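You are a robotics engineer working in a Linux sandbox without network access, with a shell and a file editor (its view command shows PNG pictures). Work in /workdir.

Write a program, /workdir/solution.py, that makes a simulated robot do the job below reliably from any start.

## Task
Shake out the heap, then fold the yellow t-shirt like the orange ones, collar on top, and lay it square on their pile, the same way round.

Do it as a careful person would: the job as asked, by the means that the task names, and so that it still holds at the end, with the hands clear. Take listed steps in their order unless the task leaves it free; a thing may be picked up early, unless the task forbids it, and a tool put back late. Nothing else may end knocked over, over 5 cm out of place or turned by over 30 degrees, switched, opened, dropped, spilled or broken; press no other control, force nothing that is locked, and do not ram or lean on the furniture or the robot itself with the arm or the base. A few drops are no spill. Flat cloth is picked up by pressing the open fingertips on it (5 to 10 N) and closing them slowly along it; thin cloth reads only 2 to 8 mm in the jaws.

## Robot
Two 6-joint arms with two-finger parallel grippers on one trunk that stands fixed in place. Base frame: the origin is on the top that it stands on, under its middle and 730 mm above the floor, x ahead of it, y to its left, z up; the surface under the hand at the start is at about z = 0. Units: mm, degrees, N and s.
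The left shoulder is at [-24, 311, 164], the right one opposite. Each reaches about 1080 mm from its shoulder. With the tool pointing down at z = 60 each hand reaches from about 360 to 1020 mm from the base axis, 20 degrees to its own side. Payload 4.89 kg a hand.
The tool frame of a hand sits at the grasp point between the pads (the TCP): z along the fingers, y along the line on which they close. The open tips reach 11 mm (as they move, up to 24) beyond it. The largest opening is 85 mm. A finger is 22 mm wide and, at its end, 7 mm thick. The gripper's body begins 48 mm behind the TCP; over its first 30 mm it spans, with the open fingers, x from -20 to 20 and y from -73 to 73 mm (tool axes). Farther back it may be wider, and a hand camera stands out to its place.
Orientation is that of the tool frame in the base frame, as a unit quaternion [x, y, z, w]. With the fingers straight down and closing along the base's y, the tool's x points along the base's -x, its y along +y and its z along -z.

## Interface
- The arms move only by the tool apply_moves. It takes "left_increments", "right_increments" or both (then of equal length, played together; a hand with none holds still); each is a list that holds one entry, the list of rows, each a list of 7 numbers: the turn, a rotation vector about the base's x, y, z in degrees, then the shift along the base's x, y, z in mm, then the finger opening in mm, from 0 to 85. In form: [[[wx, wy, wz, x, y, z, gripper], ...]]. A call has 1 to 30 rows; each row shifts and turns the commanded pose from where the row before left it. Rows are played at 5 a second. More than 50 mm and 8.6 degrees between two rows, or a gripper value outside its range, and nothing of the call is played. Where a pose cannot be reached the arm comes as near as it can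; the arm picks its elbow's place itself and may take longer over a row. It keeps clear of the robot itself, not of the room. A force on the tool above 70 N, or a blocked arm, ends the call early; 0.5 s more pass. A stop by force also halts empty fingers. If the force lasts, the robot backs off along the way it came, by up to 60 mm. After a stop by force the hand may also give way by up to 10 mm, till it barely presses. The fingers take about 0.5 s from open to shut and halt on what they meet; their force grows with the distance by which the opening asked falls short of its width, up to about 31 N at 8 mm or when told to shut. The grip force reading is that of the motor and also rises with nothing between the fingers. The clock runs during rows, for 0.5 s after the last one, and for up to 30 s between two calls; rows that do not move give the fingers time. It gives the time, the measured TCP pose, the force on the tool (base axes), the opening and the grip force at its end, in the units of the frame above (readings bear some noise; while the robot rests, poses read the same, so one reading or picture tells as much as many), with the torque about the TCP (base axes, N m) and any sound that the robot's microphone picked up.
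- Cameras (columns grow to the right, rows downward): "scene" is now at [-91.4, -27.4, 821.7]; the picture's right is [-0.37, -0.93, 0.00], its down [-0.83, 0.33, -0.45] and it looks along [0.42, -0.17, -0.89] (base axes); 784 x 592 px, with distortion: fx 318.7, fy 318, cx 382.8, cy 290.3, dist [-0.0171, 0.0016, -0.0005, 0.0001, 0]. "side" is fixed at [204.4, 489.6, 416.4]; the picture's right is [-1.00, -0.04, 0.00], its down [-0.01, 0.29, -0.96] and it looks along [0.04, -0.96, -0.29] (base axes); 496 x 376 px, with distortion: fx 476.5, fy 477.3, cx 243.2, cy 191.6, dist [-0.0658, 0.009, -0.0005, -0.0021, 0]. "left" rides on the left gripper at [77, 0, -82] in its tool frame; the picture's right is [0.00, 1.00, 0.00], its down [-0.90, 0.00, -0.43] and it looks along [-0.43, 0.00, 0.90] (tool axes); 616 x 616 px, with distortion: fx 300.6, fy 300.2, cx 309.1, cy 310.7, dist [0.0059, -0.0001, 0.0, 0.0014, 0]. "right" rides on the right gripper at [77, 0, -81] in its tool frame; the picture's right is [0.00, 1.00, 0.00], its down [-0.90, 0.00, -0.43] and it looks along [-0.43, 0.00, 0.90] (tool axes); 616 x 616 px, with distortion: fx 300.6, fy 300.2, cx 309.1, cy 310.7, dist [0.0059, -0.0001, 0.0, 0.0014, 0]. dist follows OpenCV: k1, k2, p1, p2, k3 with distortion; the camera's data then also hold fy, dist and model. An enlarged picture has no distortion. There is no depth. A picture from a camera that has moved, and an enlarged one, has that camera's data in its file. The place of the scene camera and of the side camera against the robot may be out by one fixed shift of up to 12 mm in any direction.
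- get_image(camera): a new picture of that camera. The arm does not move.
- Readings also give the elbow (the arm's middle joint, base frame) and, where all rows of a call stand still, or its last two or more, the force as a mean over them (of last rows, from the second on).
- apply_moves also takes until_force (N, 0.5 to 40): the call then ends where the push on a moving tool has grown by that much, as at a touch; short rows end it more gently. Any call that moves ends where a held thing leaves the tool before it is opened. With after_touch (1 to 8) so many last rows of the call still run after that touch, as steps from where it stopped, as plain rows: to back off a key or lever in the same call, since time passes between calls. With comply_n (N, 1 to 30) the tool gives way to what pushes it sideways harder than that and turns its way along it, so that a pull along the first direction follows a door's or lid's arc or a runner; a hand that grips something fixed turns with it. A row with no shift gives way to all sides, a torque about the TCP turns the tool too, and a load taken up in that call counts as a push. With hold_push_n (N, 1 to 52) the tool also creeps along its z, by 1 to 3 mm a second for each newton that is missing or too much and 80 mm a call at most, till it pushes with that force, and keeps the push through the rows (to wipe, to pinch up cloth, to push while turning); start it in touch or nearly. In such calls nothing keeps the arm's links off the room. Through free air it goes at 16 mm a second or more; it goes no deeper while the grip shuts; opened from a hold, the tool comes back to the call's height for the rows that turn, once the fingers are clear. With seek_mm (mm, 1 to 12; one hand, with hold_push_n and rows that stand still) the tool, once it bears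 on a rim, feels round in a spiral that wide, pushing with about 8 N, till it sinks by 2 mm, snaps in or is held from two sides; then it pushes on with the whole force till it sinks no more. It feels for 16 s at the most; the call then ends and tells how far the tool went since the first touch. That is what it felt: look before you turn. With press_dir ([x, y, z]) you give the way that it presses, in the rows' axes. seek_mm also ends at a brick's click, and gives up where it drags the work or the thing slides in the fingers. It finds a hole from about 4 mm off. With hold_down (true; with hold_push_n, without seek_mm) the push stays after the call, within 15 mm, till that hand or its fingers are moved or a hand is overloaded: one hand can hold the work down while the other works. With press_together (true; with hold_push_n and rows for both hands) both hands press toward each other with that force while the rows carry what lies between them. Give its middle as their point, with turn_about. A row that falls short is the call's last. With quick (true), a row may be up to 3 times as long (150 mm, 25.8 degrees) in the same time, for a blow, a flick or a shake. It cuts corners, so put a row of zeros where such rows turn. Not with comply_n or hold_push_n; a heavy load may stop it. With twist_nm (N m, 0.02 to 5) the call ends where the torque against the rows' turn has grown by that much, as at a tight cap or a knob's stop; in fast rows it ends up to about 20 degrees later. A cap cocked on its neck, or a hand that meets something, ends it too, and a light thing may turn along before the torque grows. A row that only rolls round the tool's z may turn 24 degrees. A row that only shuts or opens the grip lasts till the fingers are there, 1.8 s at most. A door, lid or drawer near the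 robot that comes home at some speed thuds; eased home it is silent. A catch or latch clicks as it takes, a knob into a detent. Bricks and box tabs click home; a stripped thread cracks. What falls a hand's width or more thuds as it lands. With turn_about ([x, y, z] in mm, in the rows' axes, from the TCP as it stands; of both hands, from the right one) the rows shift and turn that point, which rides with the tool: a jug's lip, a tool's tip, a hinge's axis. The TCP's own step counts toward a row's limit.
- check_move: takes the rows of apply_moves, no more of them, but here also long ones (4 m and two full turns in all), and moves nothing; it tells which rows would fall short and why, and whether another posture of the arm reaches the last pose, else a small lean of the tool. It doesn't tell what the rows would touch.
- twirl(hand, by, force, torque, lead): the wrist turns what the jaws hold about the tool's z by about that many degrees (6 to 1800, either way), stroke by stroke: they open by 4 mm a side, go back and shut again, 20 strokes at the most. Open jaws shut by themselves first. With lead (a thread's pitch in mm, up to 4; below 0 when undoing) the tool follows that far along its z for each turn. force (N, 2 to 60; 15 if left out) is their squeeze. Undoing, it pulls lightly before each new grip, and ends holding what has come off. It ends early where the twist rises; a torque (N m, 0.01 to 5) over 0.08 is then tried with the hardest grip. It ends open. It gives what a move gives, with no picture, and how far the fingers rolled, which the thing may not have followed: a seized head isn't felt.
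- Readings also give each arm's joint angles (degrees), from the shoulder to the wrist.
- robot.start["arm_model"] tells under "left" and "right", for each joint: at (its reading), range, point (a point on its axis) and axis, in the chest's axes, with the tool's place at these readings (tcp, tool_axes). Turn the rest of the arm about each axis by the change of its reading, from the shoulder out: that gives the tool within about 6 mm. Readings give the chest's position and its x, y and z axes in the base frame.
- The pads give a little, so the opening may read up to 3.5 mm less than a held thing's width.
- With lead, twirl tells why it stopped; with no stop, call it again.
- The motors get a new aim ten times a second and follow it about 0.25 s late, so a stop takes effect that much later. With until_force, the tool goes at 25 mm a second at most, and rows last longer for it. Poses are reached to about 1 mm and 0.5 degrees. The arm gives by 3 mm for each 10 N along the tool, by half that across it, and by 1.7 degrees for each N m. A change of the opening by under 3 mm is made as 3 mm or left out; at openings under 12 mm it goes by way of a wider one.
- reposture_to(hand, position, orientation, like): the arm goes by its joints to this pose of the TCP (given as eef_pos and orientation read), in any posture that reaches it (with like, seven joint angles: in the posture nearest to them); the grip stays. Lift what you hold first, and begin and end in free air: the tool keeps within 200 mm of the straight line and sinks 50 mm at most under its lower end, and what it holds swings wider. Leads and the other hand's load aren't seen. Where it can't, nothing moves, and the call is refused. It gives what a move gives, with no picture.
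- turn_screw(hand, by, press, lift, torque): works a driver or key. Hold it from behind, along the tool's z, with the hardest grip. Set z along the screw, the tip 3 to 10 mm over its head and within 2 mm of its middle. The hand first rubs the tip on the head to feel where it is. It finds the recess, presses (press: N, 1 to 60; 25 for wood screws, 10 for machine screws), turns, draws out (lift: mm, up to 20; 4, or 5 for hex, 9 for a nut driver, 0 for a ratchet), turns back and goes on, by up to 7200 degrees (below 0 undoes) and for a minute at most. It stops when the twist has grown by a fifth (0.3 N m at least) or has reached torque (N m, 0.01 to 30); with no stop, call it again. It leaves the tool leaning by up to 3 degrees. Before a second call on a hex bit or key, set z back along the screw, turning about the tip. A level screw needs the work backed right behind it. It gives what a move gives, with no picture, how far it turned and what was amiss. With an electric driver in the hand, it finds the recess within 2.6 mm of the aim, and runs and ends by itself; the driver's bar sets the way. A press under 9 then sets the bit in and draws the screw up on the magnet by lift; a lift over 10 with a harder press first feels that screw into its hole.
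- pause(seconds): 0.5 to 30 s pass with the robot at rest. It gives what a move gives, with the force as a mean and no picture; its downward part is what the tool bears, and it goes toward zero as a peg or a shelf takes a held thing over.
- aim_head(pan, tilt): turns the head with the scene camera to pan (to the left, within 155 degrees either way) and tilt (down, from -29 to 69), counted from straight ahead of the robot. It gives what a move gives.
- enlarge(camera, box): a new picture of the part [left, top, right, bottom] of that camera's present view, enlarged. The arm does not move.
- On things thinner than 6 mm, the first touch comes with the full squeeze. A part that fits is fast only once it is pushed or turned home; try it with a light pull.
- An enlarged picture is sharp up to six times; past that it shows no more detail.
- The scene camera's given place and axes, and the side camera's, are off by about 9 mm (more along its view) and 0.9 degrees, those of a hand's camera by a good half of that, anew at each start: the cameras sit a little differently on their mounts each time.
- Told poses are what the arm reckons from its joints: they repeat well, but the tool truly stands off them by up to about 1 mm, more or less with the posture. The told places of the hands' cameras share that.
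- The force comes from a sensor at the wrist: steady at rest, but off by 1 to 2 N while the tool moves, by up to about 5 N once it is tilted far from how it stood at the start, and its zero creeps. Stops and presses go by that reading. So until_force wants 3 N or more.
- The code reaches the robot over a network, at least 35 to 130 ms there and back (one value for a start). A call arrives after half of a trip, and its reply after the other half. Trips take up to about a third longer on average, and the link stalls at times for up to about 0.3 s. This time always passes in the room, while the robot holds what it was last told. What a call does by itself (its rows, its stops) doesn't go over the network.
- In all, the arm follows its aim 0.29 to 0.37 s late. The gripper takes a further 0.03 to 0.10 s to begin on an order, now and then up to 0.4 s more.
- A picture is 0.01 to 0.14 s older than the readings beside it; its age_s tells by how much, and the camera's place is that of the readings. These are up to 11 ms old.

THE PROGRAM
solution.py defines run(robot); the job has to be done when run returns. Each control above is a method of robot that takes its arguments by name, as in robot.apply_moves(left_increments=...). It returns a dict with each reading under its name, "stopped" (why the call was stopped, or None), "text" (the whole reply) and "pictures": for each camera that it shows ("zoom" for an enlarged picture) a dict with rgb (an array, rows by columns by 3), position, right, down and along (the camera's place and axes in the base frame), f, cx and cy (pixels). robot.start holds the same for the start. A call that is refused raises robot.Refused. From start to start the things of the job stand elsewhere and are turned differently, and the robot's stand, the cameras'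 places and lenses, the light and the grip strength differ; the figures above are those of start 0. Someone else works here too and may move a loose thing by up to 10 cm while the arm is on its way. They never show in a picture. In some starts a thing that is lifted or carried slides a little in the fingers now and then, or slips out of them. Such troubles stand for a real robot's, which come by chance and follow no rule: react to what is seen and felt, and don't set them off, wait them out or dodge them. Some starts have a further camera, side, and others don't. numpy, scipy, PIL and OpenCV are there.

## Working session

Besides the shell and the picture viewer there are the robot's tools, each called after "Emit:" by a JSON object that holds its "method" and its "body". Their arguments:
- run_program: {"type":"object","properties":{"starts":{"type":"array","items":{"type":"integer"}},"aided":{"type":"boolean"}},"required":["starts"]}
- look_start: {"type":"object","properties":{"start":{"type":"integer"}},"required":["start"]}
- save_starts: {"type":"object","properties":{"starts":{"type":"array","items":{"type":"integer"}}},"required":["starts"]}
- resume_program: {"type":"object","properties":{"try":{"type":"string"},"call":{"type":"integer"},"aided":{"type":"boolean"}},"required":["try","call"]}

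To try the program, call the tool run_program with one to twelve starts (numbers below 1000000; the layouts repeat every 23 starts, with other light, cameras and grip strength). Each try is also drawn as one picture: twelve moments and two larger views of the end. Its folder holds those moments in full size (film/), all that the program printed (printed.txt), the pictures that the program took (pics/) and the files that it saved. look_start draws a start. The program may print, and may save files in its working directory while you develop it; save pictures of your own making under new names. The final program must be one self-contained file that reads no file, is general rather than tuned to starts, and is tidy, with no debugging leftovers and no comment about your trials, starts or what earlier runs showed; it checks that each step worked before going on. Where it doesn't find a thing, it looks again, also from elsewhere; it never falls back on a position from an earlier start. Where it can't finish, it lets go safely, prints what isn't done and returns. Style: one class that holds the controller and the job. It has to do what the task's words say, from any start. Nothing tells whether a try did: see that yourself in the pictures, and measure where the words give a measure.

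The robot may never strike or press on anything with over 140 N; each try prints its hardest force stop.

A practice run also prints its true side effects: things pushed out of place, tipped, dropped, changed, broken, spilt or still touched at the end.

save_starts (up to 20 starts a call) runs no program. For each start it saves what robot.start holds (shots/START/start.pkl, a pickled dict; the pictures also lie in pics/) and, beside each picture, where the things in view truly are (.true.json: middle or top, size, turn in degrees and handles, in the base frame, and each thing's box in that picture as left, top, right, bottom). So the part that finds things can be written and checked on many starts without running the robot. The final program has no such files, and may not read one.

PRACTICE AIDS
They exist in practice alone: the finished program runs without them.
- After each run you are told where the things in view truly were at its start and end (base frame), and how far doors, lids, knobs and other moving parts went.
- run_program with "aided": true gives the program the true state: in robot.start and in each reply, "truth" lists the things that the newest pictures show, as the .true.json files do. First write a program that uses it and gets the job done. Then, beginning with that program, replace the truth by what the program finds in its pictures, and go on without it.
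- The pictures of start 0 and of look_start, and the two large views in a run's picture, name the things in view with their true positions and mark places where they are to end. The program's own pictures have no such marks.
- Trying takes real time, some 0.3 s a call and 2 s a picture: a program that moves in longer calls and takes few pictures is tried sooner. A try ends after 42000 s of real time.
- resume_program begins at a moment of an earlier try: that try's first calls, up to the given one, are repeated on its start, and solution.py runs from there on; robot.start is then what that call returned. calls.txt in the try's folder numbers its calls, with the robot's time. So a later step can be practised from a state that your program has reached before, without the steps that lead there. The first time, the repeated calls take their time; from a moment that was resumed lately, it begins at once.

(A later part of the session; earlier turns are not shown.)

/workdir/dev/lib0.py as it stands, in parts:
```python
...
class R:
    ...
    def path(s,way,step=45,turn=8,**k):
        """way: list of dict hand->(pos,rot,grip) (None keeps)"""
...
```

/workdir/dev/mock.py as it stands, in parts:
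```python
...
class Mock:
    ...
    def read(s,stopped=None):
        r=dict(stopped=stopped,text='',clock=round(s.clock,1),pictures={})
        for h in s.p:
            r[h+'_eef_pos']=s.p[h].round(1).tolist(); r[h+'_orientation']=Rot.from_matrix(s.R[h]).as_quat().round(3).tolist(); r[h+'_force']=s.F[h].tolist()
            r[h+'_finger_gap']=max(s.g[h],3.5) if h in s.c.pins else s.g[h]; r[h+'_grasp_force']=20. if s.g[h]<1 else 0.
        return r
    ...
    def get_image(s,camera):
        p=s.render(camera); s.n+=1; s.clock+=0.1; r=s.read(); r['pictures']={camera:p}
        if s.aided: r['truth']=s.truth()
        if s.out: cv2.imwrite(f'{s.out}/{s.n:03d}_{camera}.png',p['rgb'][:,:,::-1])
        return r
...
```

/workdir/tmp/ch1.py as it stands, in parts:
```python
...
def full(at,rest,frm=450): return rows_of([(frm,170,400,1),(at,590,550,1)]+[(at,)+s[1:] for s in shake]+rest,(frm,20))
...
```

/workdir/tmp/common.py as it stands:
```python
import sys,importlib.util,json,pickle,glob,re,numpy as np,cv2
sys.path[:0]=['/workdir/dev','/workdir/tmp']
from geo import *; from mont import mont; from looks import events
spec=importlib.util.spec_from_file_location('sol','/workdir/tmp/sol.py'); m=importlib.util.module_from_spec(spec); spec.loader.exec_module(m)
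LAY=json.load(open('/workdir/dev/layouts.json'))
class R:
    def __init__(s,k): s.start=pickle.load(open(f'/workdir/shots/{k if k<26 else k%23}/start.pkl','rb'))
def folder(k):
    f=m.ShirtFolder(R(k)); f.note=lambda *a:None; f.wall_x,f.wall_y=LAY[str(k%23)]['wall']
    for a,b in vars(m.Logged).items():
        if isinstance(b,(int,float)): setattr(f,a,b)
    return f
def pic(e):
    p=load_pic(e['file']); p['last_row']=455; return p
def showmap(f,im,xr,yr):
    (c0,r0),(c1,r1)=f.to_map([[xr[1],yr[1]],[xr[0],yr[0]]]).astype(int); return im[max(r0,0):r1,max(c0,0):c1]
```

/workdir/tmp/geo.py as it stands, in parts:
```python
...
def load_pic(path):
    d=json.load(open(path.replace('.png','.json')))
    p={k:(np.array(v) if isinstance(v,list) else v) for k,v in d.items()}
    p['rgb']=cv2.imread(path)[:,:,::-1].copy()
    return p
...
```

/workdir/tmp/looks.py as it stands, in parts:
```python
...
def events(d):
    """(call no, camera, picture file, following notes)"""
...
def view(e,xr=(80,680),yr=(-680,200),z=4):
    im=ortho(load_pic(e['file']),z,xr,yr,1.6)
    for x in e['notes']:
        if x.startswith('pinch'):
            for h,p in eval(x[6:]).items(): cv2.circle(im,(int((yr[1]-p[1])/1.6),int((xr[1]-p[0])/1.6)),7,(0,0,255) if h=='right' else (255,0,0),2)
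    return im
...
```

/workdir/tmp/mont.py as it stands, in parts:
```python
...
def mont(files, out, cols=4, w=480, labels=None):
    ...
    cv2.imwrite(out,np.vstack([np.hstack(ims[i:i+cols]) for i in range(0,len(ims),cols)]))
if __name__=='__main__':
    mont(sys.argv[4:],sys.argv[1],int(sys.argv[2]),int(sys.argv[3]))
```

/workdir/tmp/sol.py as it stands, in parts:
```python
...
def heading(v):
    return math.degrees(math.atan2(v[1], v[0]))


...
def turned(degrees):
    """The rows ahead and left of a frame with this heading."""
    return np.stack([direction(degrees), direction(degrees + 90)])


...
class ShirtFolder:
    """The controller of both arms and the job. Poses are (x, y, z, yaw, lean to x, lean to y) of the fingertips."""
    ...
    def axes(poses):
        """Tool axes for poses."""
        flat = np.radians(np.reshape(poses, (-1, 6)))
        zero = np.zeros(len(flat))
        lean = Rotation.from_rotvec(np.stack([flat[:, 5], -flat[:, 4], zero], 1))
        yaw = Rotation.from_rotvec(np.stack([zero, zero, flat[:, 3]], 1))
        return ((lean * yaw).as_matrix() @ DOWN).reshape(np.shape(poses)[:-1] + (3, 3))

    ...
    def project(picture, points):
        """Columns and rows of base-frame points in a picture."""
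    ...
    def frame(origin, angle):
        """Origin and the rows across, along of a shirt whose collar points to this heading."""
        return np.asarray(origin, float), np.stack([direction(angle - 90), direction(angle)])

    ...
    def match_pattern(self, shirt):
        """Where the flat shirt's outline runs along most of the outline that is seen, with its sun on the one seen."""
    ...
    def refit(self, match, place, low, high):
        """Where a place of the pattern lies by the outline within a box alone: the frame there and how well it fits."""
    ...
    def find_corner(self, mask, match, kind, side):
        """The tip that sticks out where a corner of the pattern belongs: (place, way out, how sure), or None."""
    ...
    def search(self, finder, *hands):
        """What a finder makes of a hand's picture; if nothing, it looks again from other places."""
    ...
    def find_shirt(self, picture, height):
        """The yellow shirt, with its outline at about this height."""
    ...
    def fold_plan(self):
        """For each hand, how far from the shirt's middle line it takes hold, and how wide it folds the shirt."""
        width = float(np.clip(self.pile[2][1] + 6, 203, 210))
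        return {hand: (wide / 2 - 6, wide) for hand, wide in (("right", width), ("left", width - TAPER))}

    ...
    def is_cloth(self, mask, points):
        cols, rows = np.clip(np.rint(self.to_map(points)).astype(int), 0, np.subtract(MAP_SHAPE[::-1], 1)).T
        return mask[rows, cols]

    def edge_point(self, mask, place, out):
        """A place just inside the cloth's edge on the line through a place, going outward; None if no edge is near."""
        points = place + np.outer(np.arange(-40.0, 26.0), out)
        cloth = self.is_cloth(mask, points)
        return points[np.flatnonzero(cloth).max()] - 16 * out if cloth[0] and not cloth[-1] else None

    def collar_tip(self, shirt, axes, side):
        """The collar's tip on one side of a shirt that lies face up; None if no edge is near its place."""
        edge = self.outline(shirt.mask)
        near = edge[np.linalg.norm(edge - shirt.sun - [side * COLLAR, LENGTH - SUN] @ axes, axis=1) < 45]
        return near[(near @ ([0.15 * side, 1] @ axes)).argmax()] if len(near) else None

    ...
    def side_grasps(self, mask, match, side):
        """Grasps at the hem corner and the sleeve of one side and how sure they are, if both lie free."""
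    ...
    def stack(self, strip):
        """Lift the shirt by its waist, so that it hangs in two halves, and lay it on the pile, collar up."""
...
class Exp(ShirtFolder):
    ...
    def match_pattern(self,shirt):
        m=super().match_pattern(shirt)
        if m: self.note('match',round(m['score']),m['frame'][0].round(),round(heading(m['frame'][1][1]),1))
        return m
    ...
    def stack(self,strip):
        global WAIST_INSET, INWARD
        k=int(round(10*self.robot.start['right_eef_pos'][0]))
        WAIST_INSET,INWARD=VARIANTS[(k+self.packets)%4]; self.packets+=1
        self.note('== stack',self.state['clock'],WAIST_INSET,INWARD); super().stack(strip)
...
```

View /workdir/tmp/m1.png

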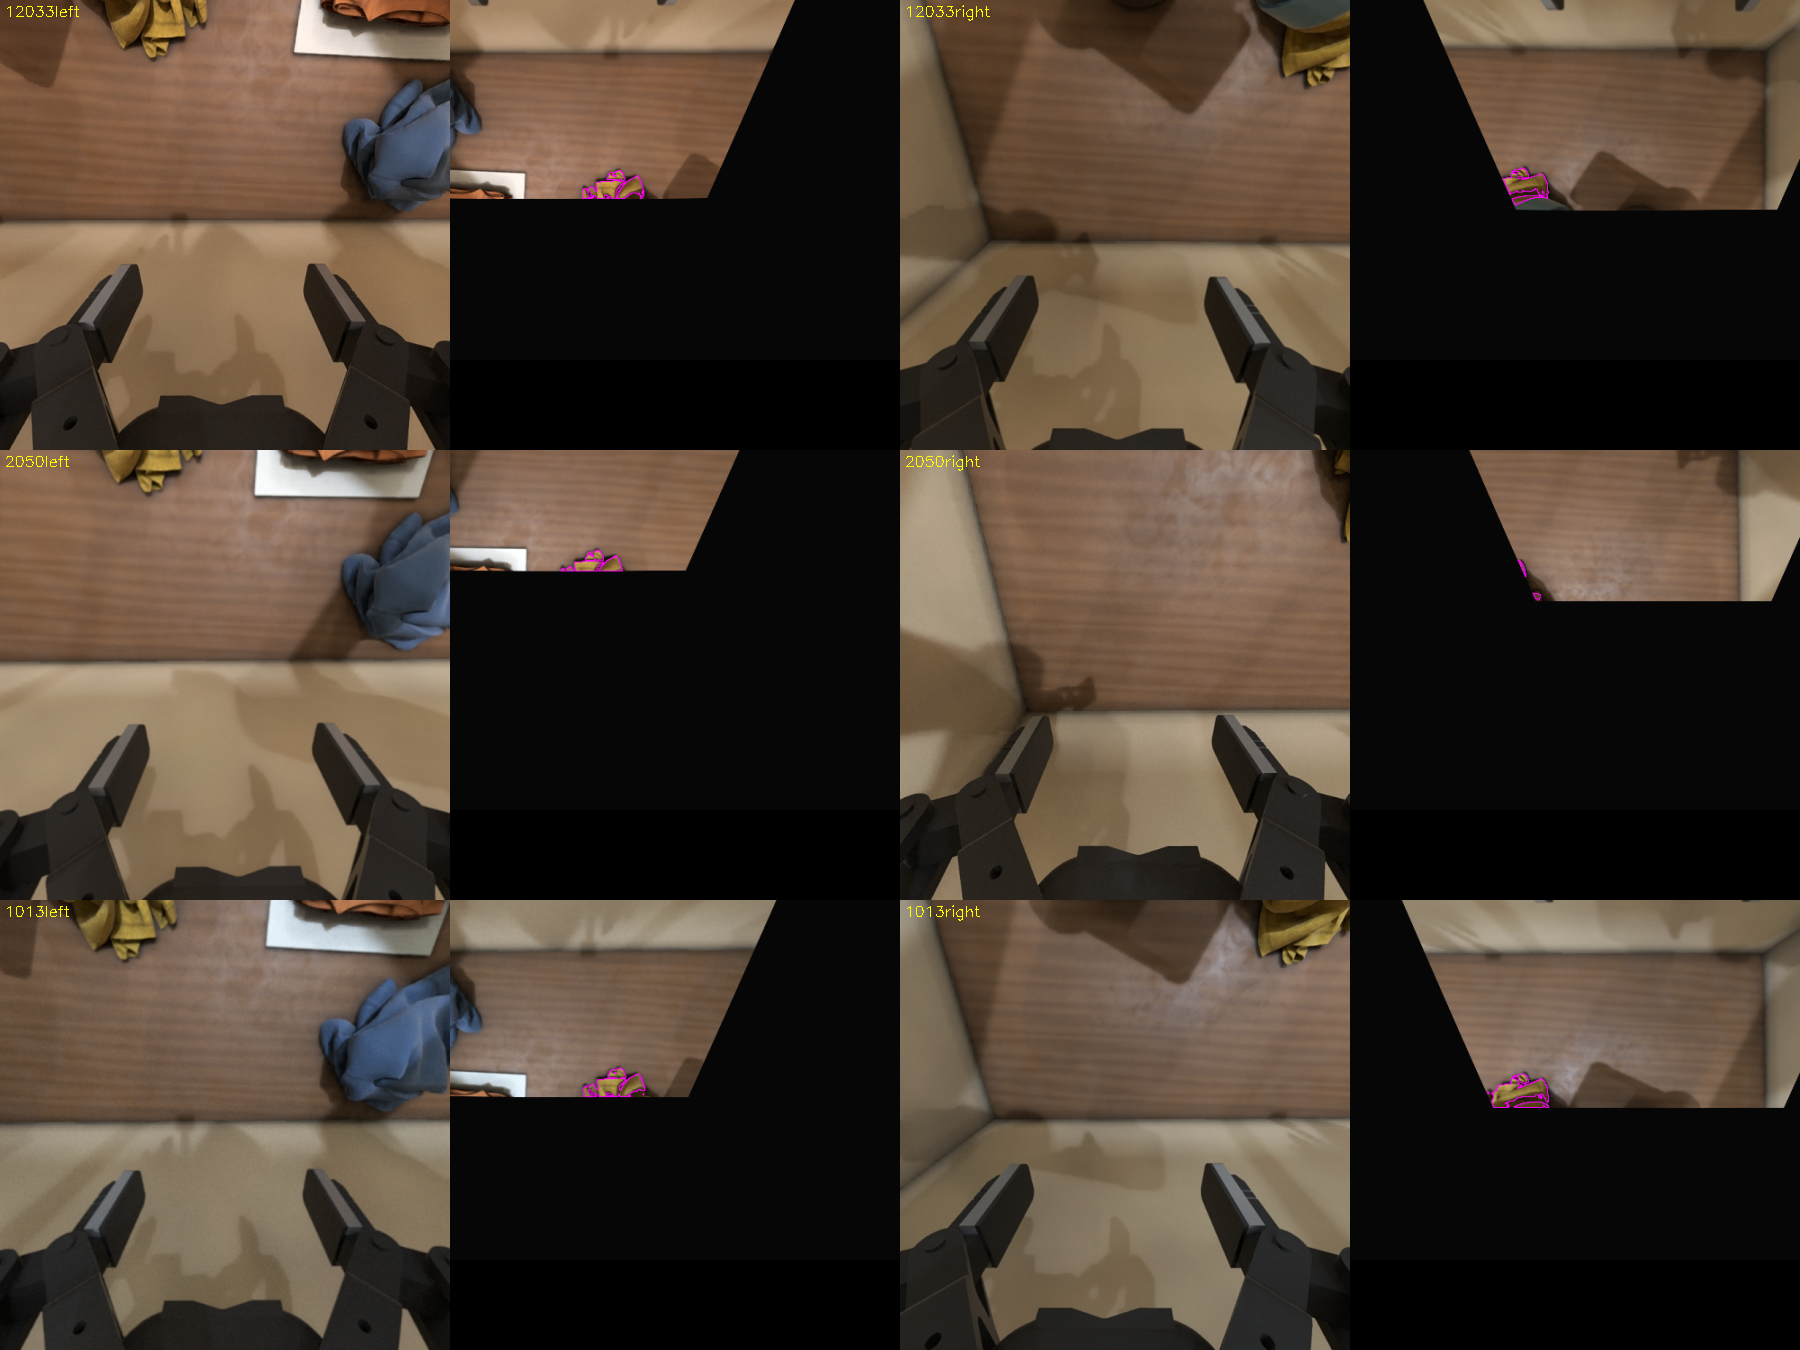

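```bash
cd /workdir; for s in 1013 63 6085; do ls runs/024_start$s/pics/*.png | xargs -n1 basename | tr '\n' ' '; echo; grep get_image runs/024_start$s/log.txt | sed -E "s/^#([0-9]+).*camera': '(\w+).*/\1_\2/" | tr '\n' ' '; echo; done; ls runs/024_start63/film; tail -5 runs/024_start63/calls.txt
```

```text
000_left.png 000_right.png 000_scene.png 000_side.png 003_left.png 004_right.png 007_left.png 009_left.png 011_right.png 014_right.png 016_left.png 017_right.png 025_left.png 034_left.png 043_left.png 051_scene.png 055_left.png 056_right.png 065_left.png 072_scene.png 075_left.png 076_right.png 085_scene.png 088_left.png 089_right.png 097_scene.png 100_right.png 101_left.png 108_scene.png 109_side.png 111_scene.png 113_scene.png 115_scene.png 116_side.png 118_scene.png 119_side.png 121_scene.png 122_side.png 124_left.png 
3_left 4_right 6_left 8_left 10_right 12_right 14_left 15_right 20_left 26_left 32_left 38_scene 41_left 42_right 48_left 54_scene 57_left 58_right 64_scene 67_left 68_right 74_scene 77_right 78_left 83_scene 84_side 86_scene 88_scene 90_scene 91_side 93_scene 94_side 96_scene 97_side 99_left 
000_left.png 000_right.png 000_scene.png 000_side.png 003_left.png 004_right.png 006_left.png 009_left.png 011_right.png 013_right.png 016_left.png 017_right.png 025_left.png 033_left.png 041_scene.png 045_left.png 046_right.png 054_scene.png 058_left.png 059_right.png 067_scene.png 071_right.png 072_left.png 079_scene.png 080_side.png 082_scene.png 084_scene.png 086_scene.png 087_side.png 089_scene.png 090_side.png 092_scene.png 093_side.png 095_left.png 096_scene.png 098_right.png 099_left.png 107_left.png 114_scene.png 117_left.png 118_right.png 125_scene.png 128_left.png 129_right.png 136_scene.png 139_right.png 140_left.png 146_scene.png 147_side.png 149_scene.png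 151_scene.png 153_scene.png 154_side.png 156_scene.png 157_side.png 159_scene.png 160_side.png 162_left.png 
3_left 4_right 6_left 8_left 10_right 12_right 14_left 15_right 20_left 26_left 32_scene 35_left 36_right 42_scene 45_left 46_right 52_scene 55_right 56_left 61_scene 62_side 64_scene 66_scene 68_scene 69_side 71_scene 72_side 74_scene 75_side 77_left 78_scene 80_right 81_left 87_left 93_scene 96_left 97_right 103_scene 106_left 107_right 113_scene 116_right 117_left 122_scene 123_side 125_scene 127_scene 129_scene 130_side 132_scene 133_side 135_scene 136_side 138_left 
000_left.png 000_right.png 000_scene.png 000_side.png 003_left.png 004_right.png 006_left.png 009_left.png 011_right.png 013_right.png 016_left.png 017_right.png 024_left.png 033_left.png 042_scene.png 046_left.png 047_right.png 056_scene.png 060_left.png 061_right.png 069_scene.png 073_left.png 074_right.png 081_scene.png 085_right.png 086_left.png 092_scene.png 093_side.png 095_scene.png 097_scene.png 099_scene.png 100_side.png 102_scene.png 103_side.png 105_scene.png 106_side.png 108_left.png 109_scene.png 111_right.png 112_left.png 121_left.png 128_scene.png 131_left.png 132_right.png 139_left.png 146_scene.png 149_left.png 150_right.png 157_scene.png 160_left.png 161_right.png 168_scene.png 171_right.png 172_left.png 178_scene.png 179_side.png 181_scene.png 183_scene.png 185_scene.png 186_side.png 188_scene.png 189_side.png 191_scene.png 192_side.png 194_left.png 
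3_left 4_right 6_left 8_left 10_right 12_right 14_left 15_right 20_left 26_left 32_scene 35_left 36_right 42_scene 45_left 46_right 52_scene 55_left 56_right 62_scene 65_right 66_left 71_scene 72_side 74_scene 76_scene 78_scene 79_side 81_scene 82_side 84_scene 85_side 87_left 88_scene 90_right 91_left 98_left 104_scene 107_left 108_right 113_left 119_scene 122_left 123_right 129_scene 132_left 133_right 139_scene 142_right 143_left 148_scene 149_side 151_scene 153_scene 155_scene 156_side 158_scene 159_side 161_scene 162_side 164_left 
00_0s.png
01_25s.png
02_58s.png
03_77s.png
04_99s.png
05_127s.png
06_141s.png
07_151s.png
08_192s.png
09_238s.png
10_266s.png
11_277s.png
134 273.4 s apply_moves
135 273.5 s get_image
136 273.5 s get_image
137 277.3 s apply_moves
138 277.3 s get_image
```

```bash
cd /workdir; cat > tmp/p24.py <<'E'
"""each packet seen from the left camera in the true pile frame"""
from common import *
run=sys.argv[1]; ims=[];lab=[]
for d in sorted(glob.glob('/workdir/runs/%s_*'%run)):
    log=open(d+'/log.txt').read().split('\n'); cam=[x for x in log if x.startswith('camera left')]
    files=[f for f in sorted(glob.glob(d+'/pics/*.png')) if '/000_' not in f]; k=-1
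    arm=False; pile=None; var=''
    for i,l in enumerate(log):
        if l.startswith('== stack'): var=' '.join(l.split()[3:])
        if l.startswith('== check_pile'): arm=True
        if l.startswith('   truth'):
            o=[t for t in json.loads(l[9:]) if 'orange' in t['name'] and t['centre'][2]>30]
            if o: pile=o[0]
        if re.match(r"#(\d+) .*get_image",l): k+=1
        if arm and re.match(r"#(\d+) .*get_image.*'left'",l):
            arm=False; p=load_pic(files[k])
            if cam: p['position']=p['position']-[*eval(cam[0].split(' ',2)[2]),0]
            c,a=np.array(pile['centre'][:2]),pile['yaw']+90
            S=0.7; u,v=np.meshgrid(np.arange(165,-165,-S),np.arange(165,-165,-S),indexing='ij')
            P=np.dstack([c+np.stack([u,v],-1)@m.turned(a),np.full(u.shape,60.)])
            x,y=m.ShirtFolder.project(p,P); im=cv2.remap(p['rgb'],x,y,cv2.INTER_CUBIC)[:,:,::-1].copy()
            q=lambda u,v:(int((165-v)/S),int((165-u)/S))
            for g,col in((0,(255,255,0)),(25,(0,0,255))): cv2.rectangle(im,q(122+g,107.5+g),q(-122-g,-107.5-g),col,1)
            ims.append(im); lab.append(d.split('start')[1]+' '+var+(' ok' if any(x=='accepted' for x in log[i:i+4]) else ' REJ'))
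mont(ims,'/workdir/tmp/m1.png',4,440,lab)
E
cd tmp && python3 p24.py 024 && echo done
```

```text
done
```

View /workdir/tmp/m1.png

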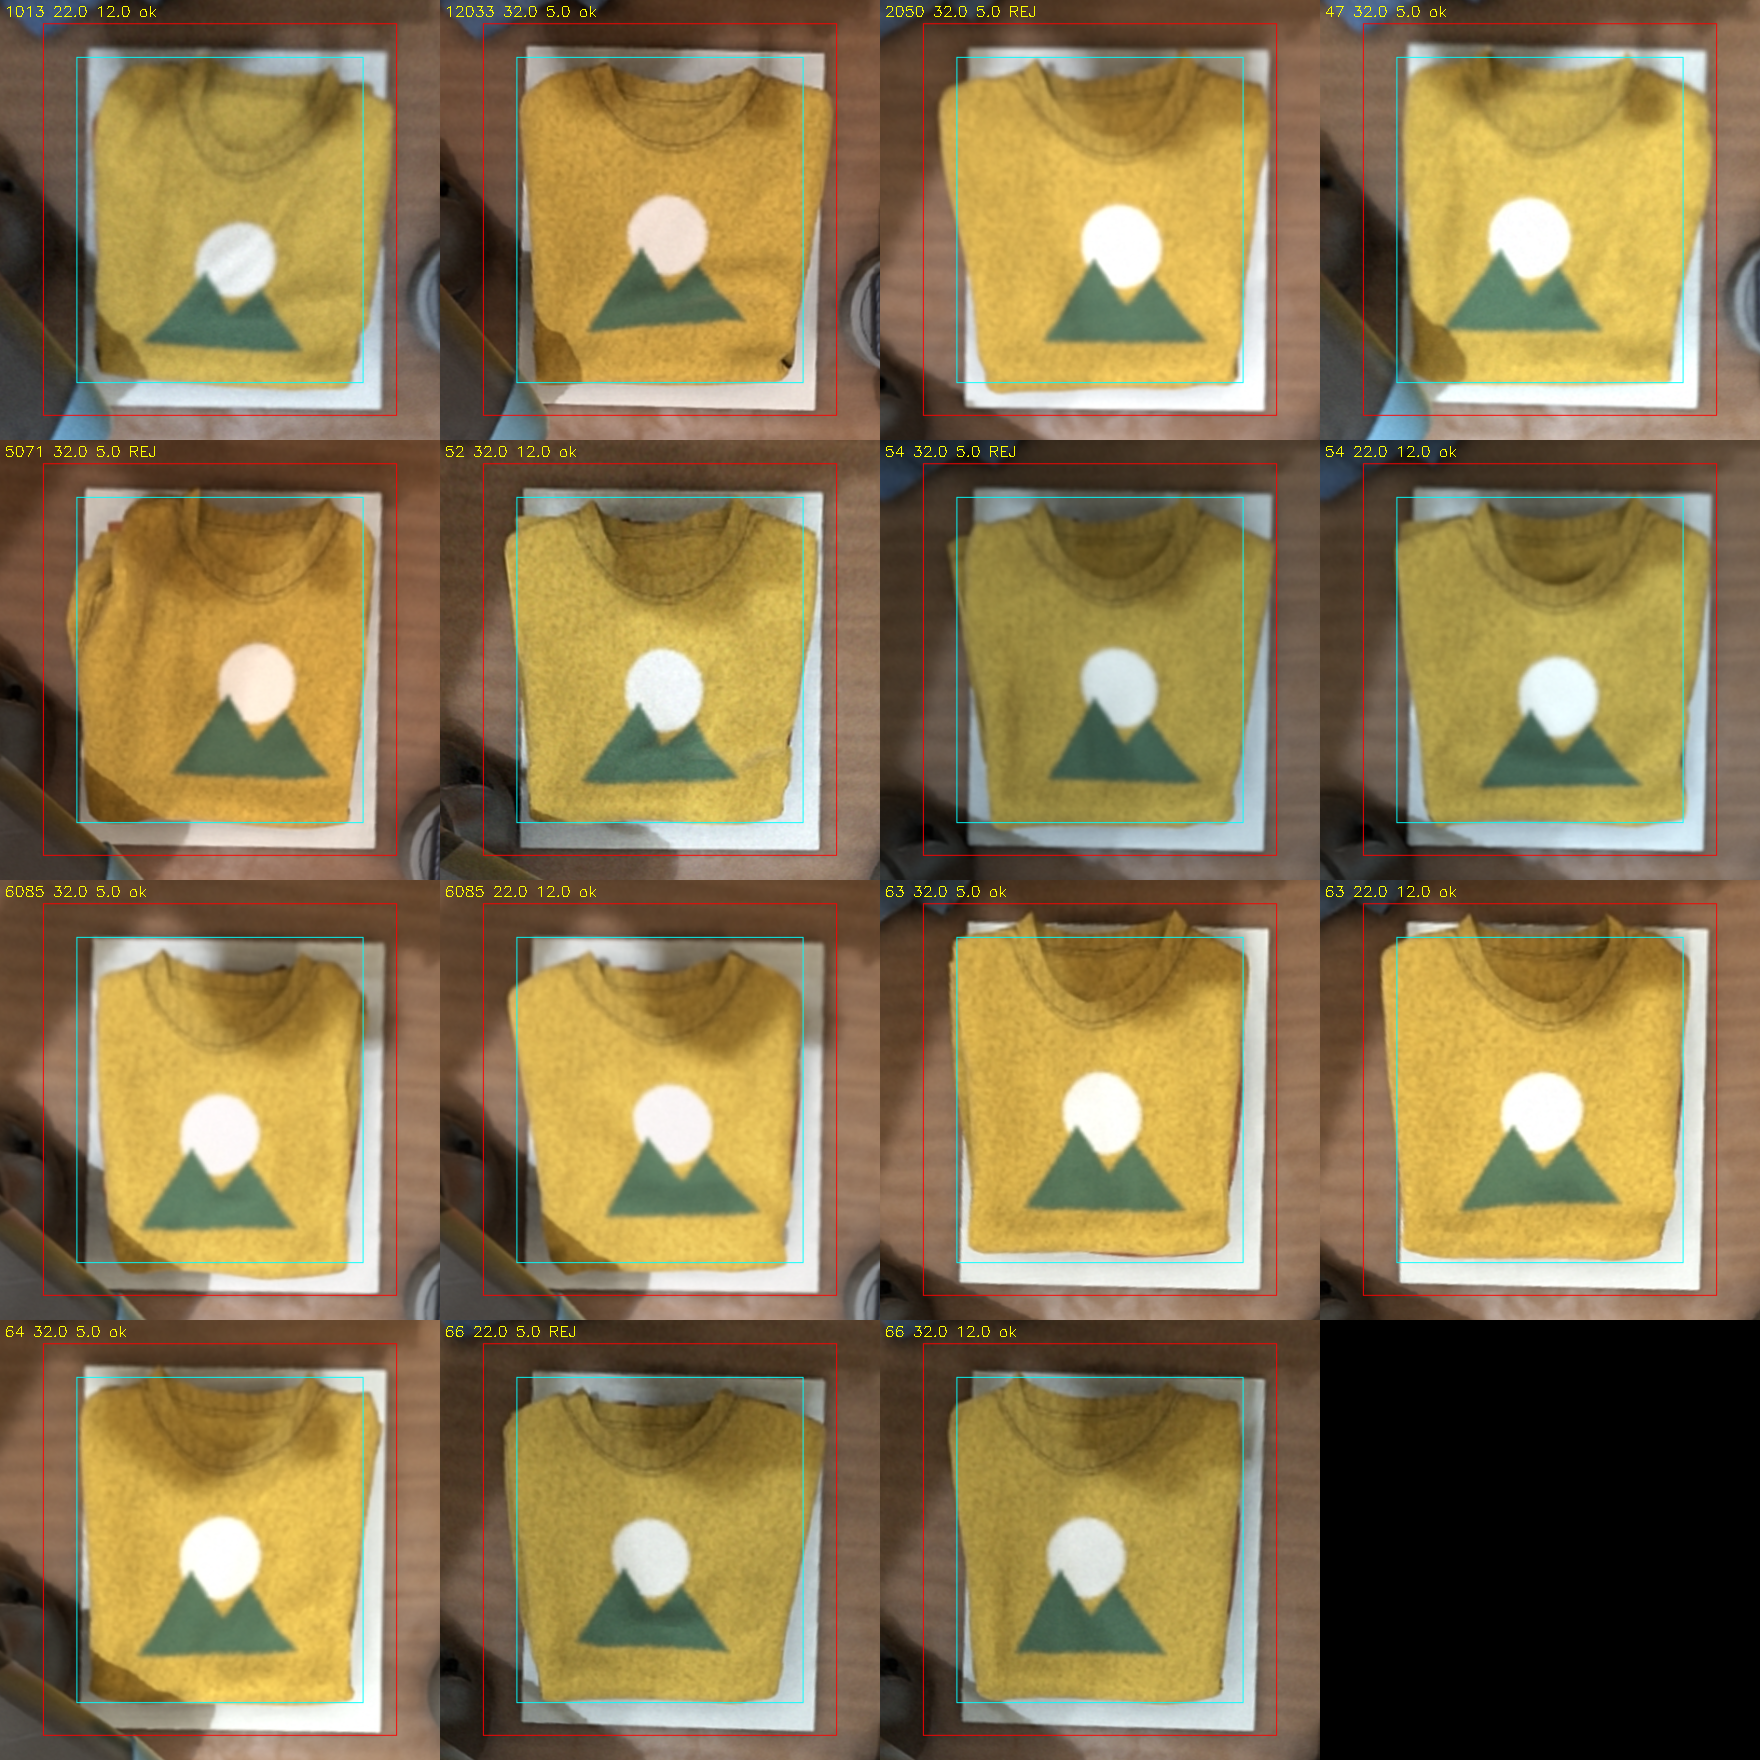

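```bash
cd /workdir; cat > tmp/l24.py <<'E'
import sys,re,numpy as np,cv2
sys.path.insert(0,'/workdir/tmp')
from looks import *
run=sys.argv[1]; ims=[];lab=[]
for s in sys.argv[2:]:
    for e in events(f'/workdir/runs/{run}_start{s}'):
        n=' '.join(e['notes'])
        if e['file'] and re.search('match|neat',n) and e['t']>30:
            ims.append(view(e,(20,540),(-720,120))); m=re.search(r'match (\d+)',n); h=re.search(r'hold (\(.*?\)|None)',n)
            lab.append(f"{s} t{e['t']:.0f} "+(m.group(1) if m else 'strip')+' '+(h.group(1) if h else ''))
mont(ims,'/workdir/tmp/m1.png',5,390,lab)
E
python3 tmp/l24.py 024 47 50 1013 12033
```

```text
(no output)
```

View /workdir/tmp/m1.png

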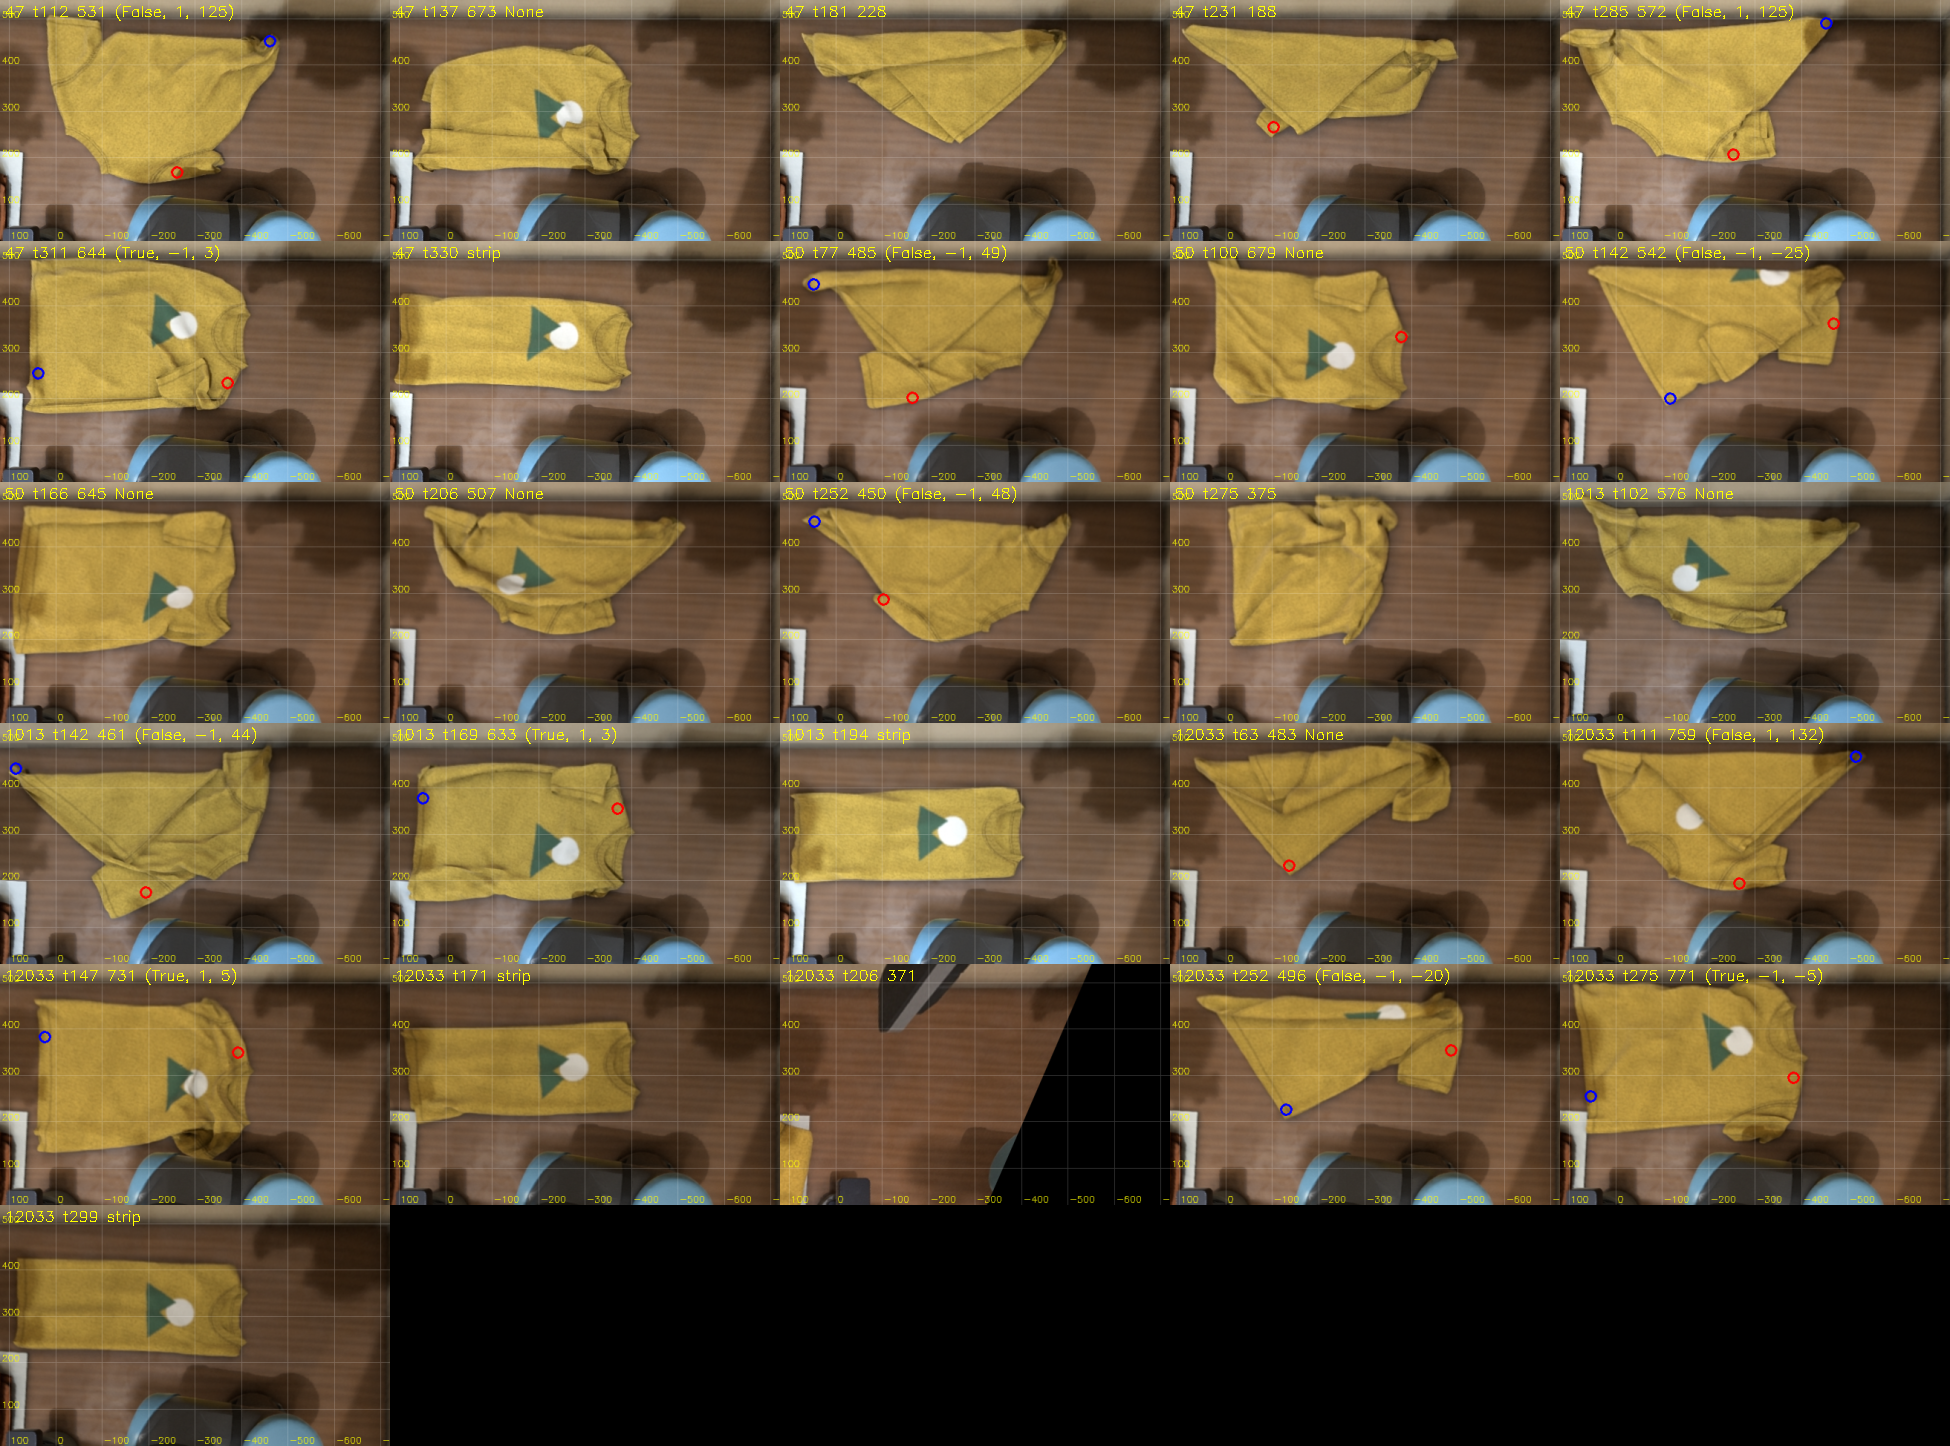

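```bash
cd /workdir; cat > tmp/dbg.py <<'E'
from common import *
import inspect
def setup(d,e):
    k=int(d.split('start')[1]); f=m.ShirtFolder(R(k)); log=open(d+'/log.txt').read().split('\n')
    f.wall_x,f.wall_y=map(float,[x for x in log if x.startswith('walls')][-1].split()[1:])
    pl=[x for x in log if x.startswith('pile')][0]; a=pl.index(']')
    f.pile=(np.array(eval(pl[5:a+1])),float(pl[a+1:].split()[0]),np.array(eval(pl[pl.rindex('['):]))); f.obstacles['pile']=(f.pile[0],145.,47.)
    p=load_pic(e['file']); p['last_row']=455
    cam=[x for x in log if x.startswith('camera '+e['cam'])]
    if cam: p['position']=p['position']-[*eval(cam[0].split(' ',2)[2]),0]
    return f,p
def why(f,shirt,match,side):
    if shirt.sun is None: return 'no sun'
    halves={h:l for h,(l,_) in f.fold_plan().items()}
    (corner,local),fit=f.refit(match,np.array([side*m.HEM,0.]),(20*side,-5),(180*side,130))
    ml=shirt.sun-corner+side*m.HEM*local[0]; _,axes=f.frame(shirt.sun,m.heading(ml)); tip=f.collar_tip(shirt,axes,side)
    if tip is None: return 'no tip'
    sh=f.edge_point(shirt.mask,tip+[side*(halves['right']-m.COLLAR),-22]@axes,axes[1]); hem=f.edge_point(shirt.mask,corner-side*(m.HEM-halves['left'])*local[0],-local[1])
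    outside=shirt.sun+np.array([[side*146,62],[side*161,0]])@axes
    return f"cornerx {corner[0]:.0f} tip {(tip-shirt.sun)@axes[1]:.0f}(>105) sh {sh is not None} hem {hem is not None} fit {fit:.2f}(>.55) len {np.linalg.norm(ml)-340:.0f}(28) par {axes[1]@local[1]:.3f}(.97) ax {abs(axes[0,0]):.2f} out {f.is_cloth(shirt.mask,outside).tolist()}"
if __name__=='__main__':
  for d in sorted(glob.glob('/workdir/runs/024_*')):
    ev=events(d)
    for e in ev:
        n=' '.join(e['notes'])
        if e['file'] and 'hold' in n and e['cam']=='right':
            f,p=setup(d,e); shirt=f.find_shirt(p,4.); match=f.match_pattern(shirt)
            if match is None or abs(match['frame'][1][0,0])<0.85 or shirt.sun is None or match['frame'][1][1,1]>0: continue
            print(d[-10:],'t',round(e['t']),round(match['score']),re.search(r'hold (\(.*?\)|None)',n).group(1))
            for side in(-1,1):
                sg=f.side_grasps(shirt.mask,match,side)
                print('     ',side,why(f,shirt,match,side),'| side',bool(sg), 'corner',f.find_corner(shirt.mask,match,'hem',side) is not None)
E
cd tmp; python3 dbg.py
```

```text
_start1013 t 169 633 (True, 1, 3)
      -1 cornerx 458 tip 144(>105) sh True hem True fit 0.83(>.55) len -22(28) par 0.999(.97) ax 1.00 out [True, True] | side False corner False
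      1 cornerx 171 tip 136(>105) sh True hem True fit 0.73(>.55) len -10(28) par 0.991(.97) ax 0.98 out [False, False] | side False corner True
start12033 t 147 731 (True, 1, 5)
      -1 cornerx 463 tip 121(>105) sh True hem True fit 0.84(>.55) len 1(28) par 1.000(.97) ax 1.00 out [True, True] | side False corner True
      1 cornerx 135 tip 119(>105) sh True hem True fit 0.80(>.55) len 4(28) par 0.996(.97) ax 1.00 out [True, False] | side False corner True
start12033 t 275 771 (True, -1, -5)
      -1 cornerx 491 tip 132(>105) sh True hem True fit 0.73(>.55) len -2(28) par 1.000(.97) ax 0.99 out [False, False] | side False corner True
      1 cornerx 173 tip 141(>105) sh True hem True fit 0.92(>.55) len -2(28) par 1.000(.97) ax 0.99 out [True, True] | side False corner True
_start2050 t 152 1148 (True, 1, -7)
      -1 cornerx 534 tip 139(>105) sh True hem True fit 0.92(>.55) len -8(28) par 1.000(.97) ax 1.00 out [True, True] | side True corner True
      1 cornerx 189 tip 141(>105) sh True hem True fit 0.82(>.55) len -8(28) par 1.000(.97) ax 1.00 out [True, True] | side True corner True
24_start47 t 137 674 None
      -1 cornerx 387 tip 145(>105) sh True hem True fit 0.42(>.55) len -49(28) par 0.999(.97) ax 0.97 out [False, False] | side False corner True
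      1 cornerx 65 tip 137(>105) sh True hem False fit 0.04(>.55) len 10(28) par 1.000(.97) ax 0.98 out [False, False] | side False corner False
24_start47 t 311 644 (True, -1, 3)
      -1 cornerx 503 tip 142(>105) sh True hem True fit 0.94(>.55) len -7(28) par 0.994(.97) ax 1.00 out [False, False] | side False corner True
      1 cornerx 172 tip 131(>105) sh True hem True fit 0.87(>.55) len -6(28) par 0.999(.97) ax 1.00 out [True, True] | side False corner True
24_start50 t 100 679 None
      -1 cornerx 496 tip 137(>105) sh True hem False fit 0.20(>.55) len -10(28) par 0.992(.97) ax 0.99 out [True, True] | side False corner True
      1 cornerx 147 tip 145(>105) sh True hem False fit 0.00(>.55) len 3(28) par 1.000(.97) ax 1.00 out [False, False] | side False corner False
24_start50 t 166 644 None
      -1 cornerx 490 tip 110(>105) sh True hem True fit 0.88(>.55) len 16(28) par 1.000(.97) ax 0.99 out [True, True] | side False corner True
      1 cornerx 167 tip 115(>105) sh True hem True fit 0.91(>.55) len 26(28) par 0.985(.97) ax 0.99 out [False, False] | side False corner True
_start5071 t 168 1143 (True, -1, 6)
      -1 cornerx 585 tip 123(>105) sh True hem True fit 0.78(>.55) len 7(28) par 0.993(.97) ax 0.99 out [True, True] | side True corner True
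      1 cornerx 239 tip 129(>105) sh True hem True fit 0.92(>.55) len 9(28) par 1.000(.97) ax 0.99 out [True, True] | side False corner True
_start5071 t 217 898 (True, -1, 2)
      -1 cornerx 635 tip 142(>105) sh False hem True fit 0.24(>.55) len 8(28) par 0.992(.97) ax 1.00 out [False, False] | side False corner True
      1 cornerx 321 tip 143(>105) sh True hem True fit 0.76(>.55) len 9(28) par 1.000(.97) ax 1.00 out [True, True] | side True corner True
24_start52 t 96 1029 (False, 1, -1)
      -1 cornerx 608 tip 145(>105) sh True hem True fit 0.76(>.55) len -32(28) par 0.995(.97) ax 1.00 out [True, True] | side True corner True
      1 cornerx 291 tip 151(>105) sh True hem True fit 0.58(>.55) len -44(28) par 1.000(.97) ax 0.99 out [True, True] | side False corner False
24_start52 t 120 944 (True, 1, 5)
      -1 cornerx 610 tip 143(>105) sh True hem True fit 0.81(>.55) len -21(28) par 1.000(.97) ax 0.99 out [True, True] | side True corner True
      1 cornerx 284 tip 151(>105) sh True hem True fit 0.60(>.55) len -26(28) par 1.000(.97) ax 0.99 out [True, True] | side True corner True
24_start52 t 295 812 (False, 1, -25)
      -1 cornerx 435 tip 151(>105) sh True hem True fit 0.81(>.55) len -75(28) par 0.981(.97) ax 0.94 out [True, True] | side True corner True
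      1 cornerx 186 tip 147(>105) sh True hem False fit 0.47(>.55) len -17(28) par 0.999(.97) ax 1.00 out [True, True] | side False corner True
24_start54 t 96 1320 (True, 1, -9)
      -1 cornerx 520 tip 150(>105) sh True hem True fit 0.94(>.55) len -12(28) par 1.000(.97) ax 0.99 out [True, True] | side True corner True
      1 cornerx 187 tip 153(>105) sh True hem True fit 0.76(>.55) len -15(28) par 0.997(.97) ax 0.99 out [True, True] | side True corner True
24_start54 t 263 881 (True, 1, -11)
      -1 cornerx 483 tip 157(>105) sh True hem True fit 0.89(>.55) len -27(28) par 0.997(.97) ax 0.98 out [True, True] | side True corner True
      1 cornerx 192 tip 155(>105) sh True hem True fit 0.78(>.55) len -27(28) par 0.999(.97) ax 1.00 out [True, True] | side True corner True
_start6085 t 103 933 (False, 1, 1)
      -1 cornerx 564 tip 146(>105) sh True hem True fit 0.76(>.55) len -34(28) par 1.000(.97) ax 1.00 out [True, True] | side True corner True
      1 cornerx 298 tip 154(>105) sh True hem True fit 0.77(>.55) len -68(28) par 0.969(.97) ax 0.96 out [True, True] | side True corner True
_start6085 t 127 1184 (True, -1, 10)
      -1 cornerx 549 tip 150(>105) sh True hem True fit 0.76(>.55) len -10(28) par 1.000(.97) ax 1.00 out [True, True] | side True corner True
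      1 cornerx 247 tip 150(>105) sh True hem True fit 0.95(>.55) len -14(28) par 1.000(.97) ax 0.99 out [True, True] | side False corner True
_start6085 t 295 900 (True, 1, -8)
      -1 cornerx 480 tip 151(>105) sh True hem True fit 0.92(>.55) len -11(28) par 0.998(.97) ax 0.99 out [True, True] | side False corner True
      1 cornerx 161 tip 145(>105) sh True hem True fit 0.67(>.55) len -15(28) par 1.000(.97) ax 0.99 out [True, True] | side False corner True
24_start63 t 97 1060 (True, 1, -9)
      -1 cornerx 514 tip 142(>105) sh True hem True fit 0.95(>.55) len -16(28) par 1.000(.97) ax 0.99 out [True, True] | side True corner True
      1 cornerx 189 tip 147(>105) sh True hem True fit 0.76(>.55) len -17(28) par 1.000(.97) ax 0.99 out [True, True] | side True corner True
24_start63 t 223 929 (True, -1, -4)
      -1 cornerx 537 tip 134(>105) sh True hem True fit 0.75(>.55) len -12(28) par 0.997(.97) ax 1.00 out [True, True] | side True corner True
      1 cornerx 201 tip 142(>105) sh True hem True fit 0.90(>.55) len -15(28) par 0.999(.97) ax 1.00 out [True, True] | side False corner True
24_start64 t 160 931 (True, -1, 5)
      -1 cornerx 563 tip 132(>105) sh True hem True fit 0.79(>.55) len -5(28) par 0.998(.97) ax 1.00 out [True, True] | side True corner True
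      1 cornerx 225 tip 138(>105) sh True hem True fit 0.91(>.55) len -9(28) par 1.000(.97) ax 1.00 out [True, True] | side True corner True
24_start66 t 116 775 (True, 1, -19)
      -1 cornerx 408 tip 140(>105) sh True hem True fit 0.81(>.55) len -25(28) par 0.997(.97) ax 0.94 out [True, True] | side True corner True
      1 cornerx 85 tip 136(>105) sh True hem False fit 0.08(>.55) len -29(28) par 0.978(.97) ax 0.94 out [True, True] | side False corner False
24_start66 t 295 740 (True, 1, -10)
      -1 cornerx 476 tip 142(>105) sh True hem True fit 0.96(>.55) len -18(28) par 1.000(.97) ax 0.98 out [True, True] | side True corner True
      1 cornerx 196 tip 143(>105) sh True hem True fit 0.68(>.55) len -23(28) par 0.999(.97) ax 1.00 out [True, True] | side False corner True
```

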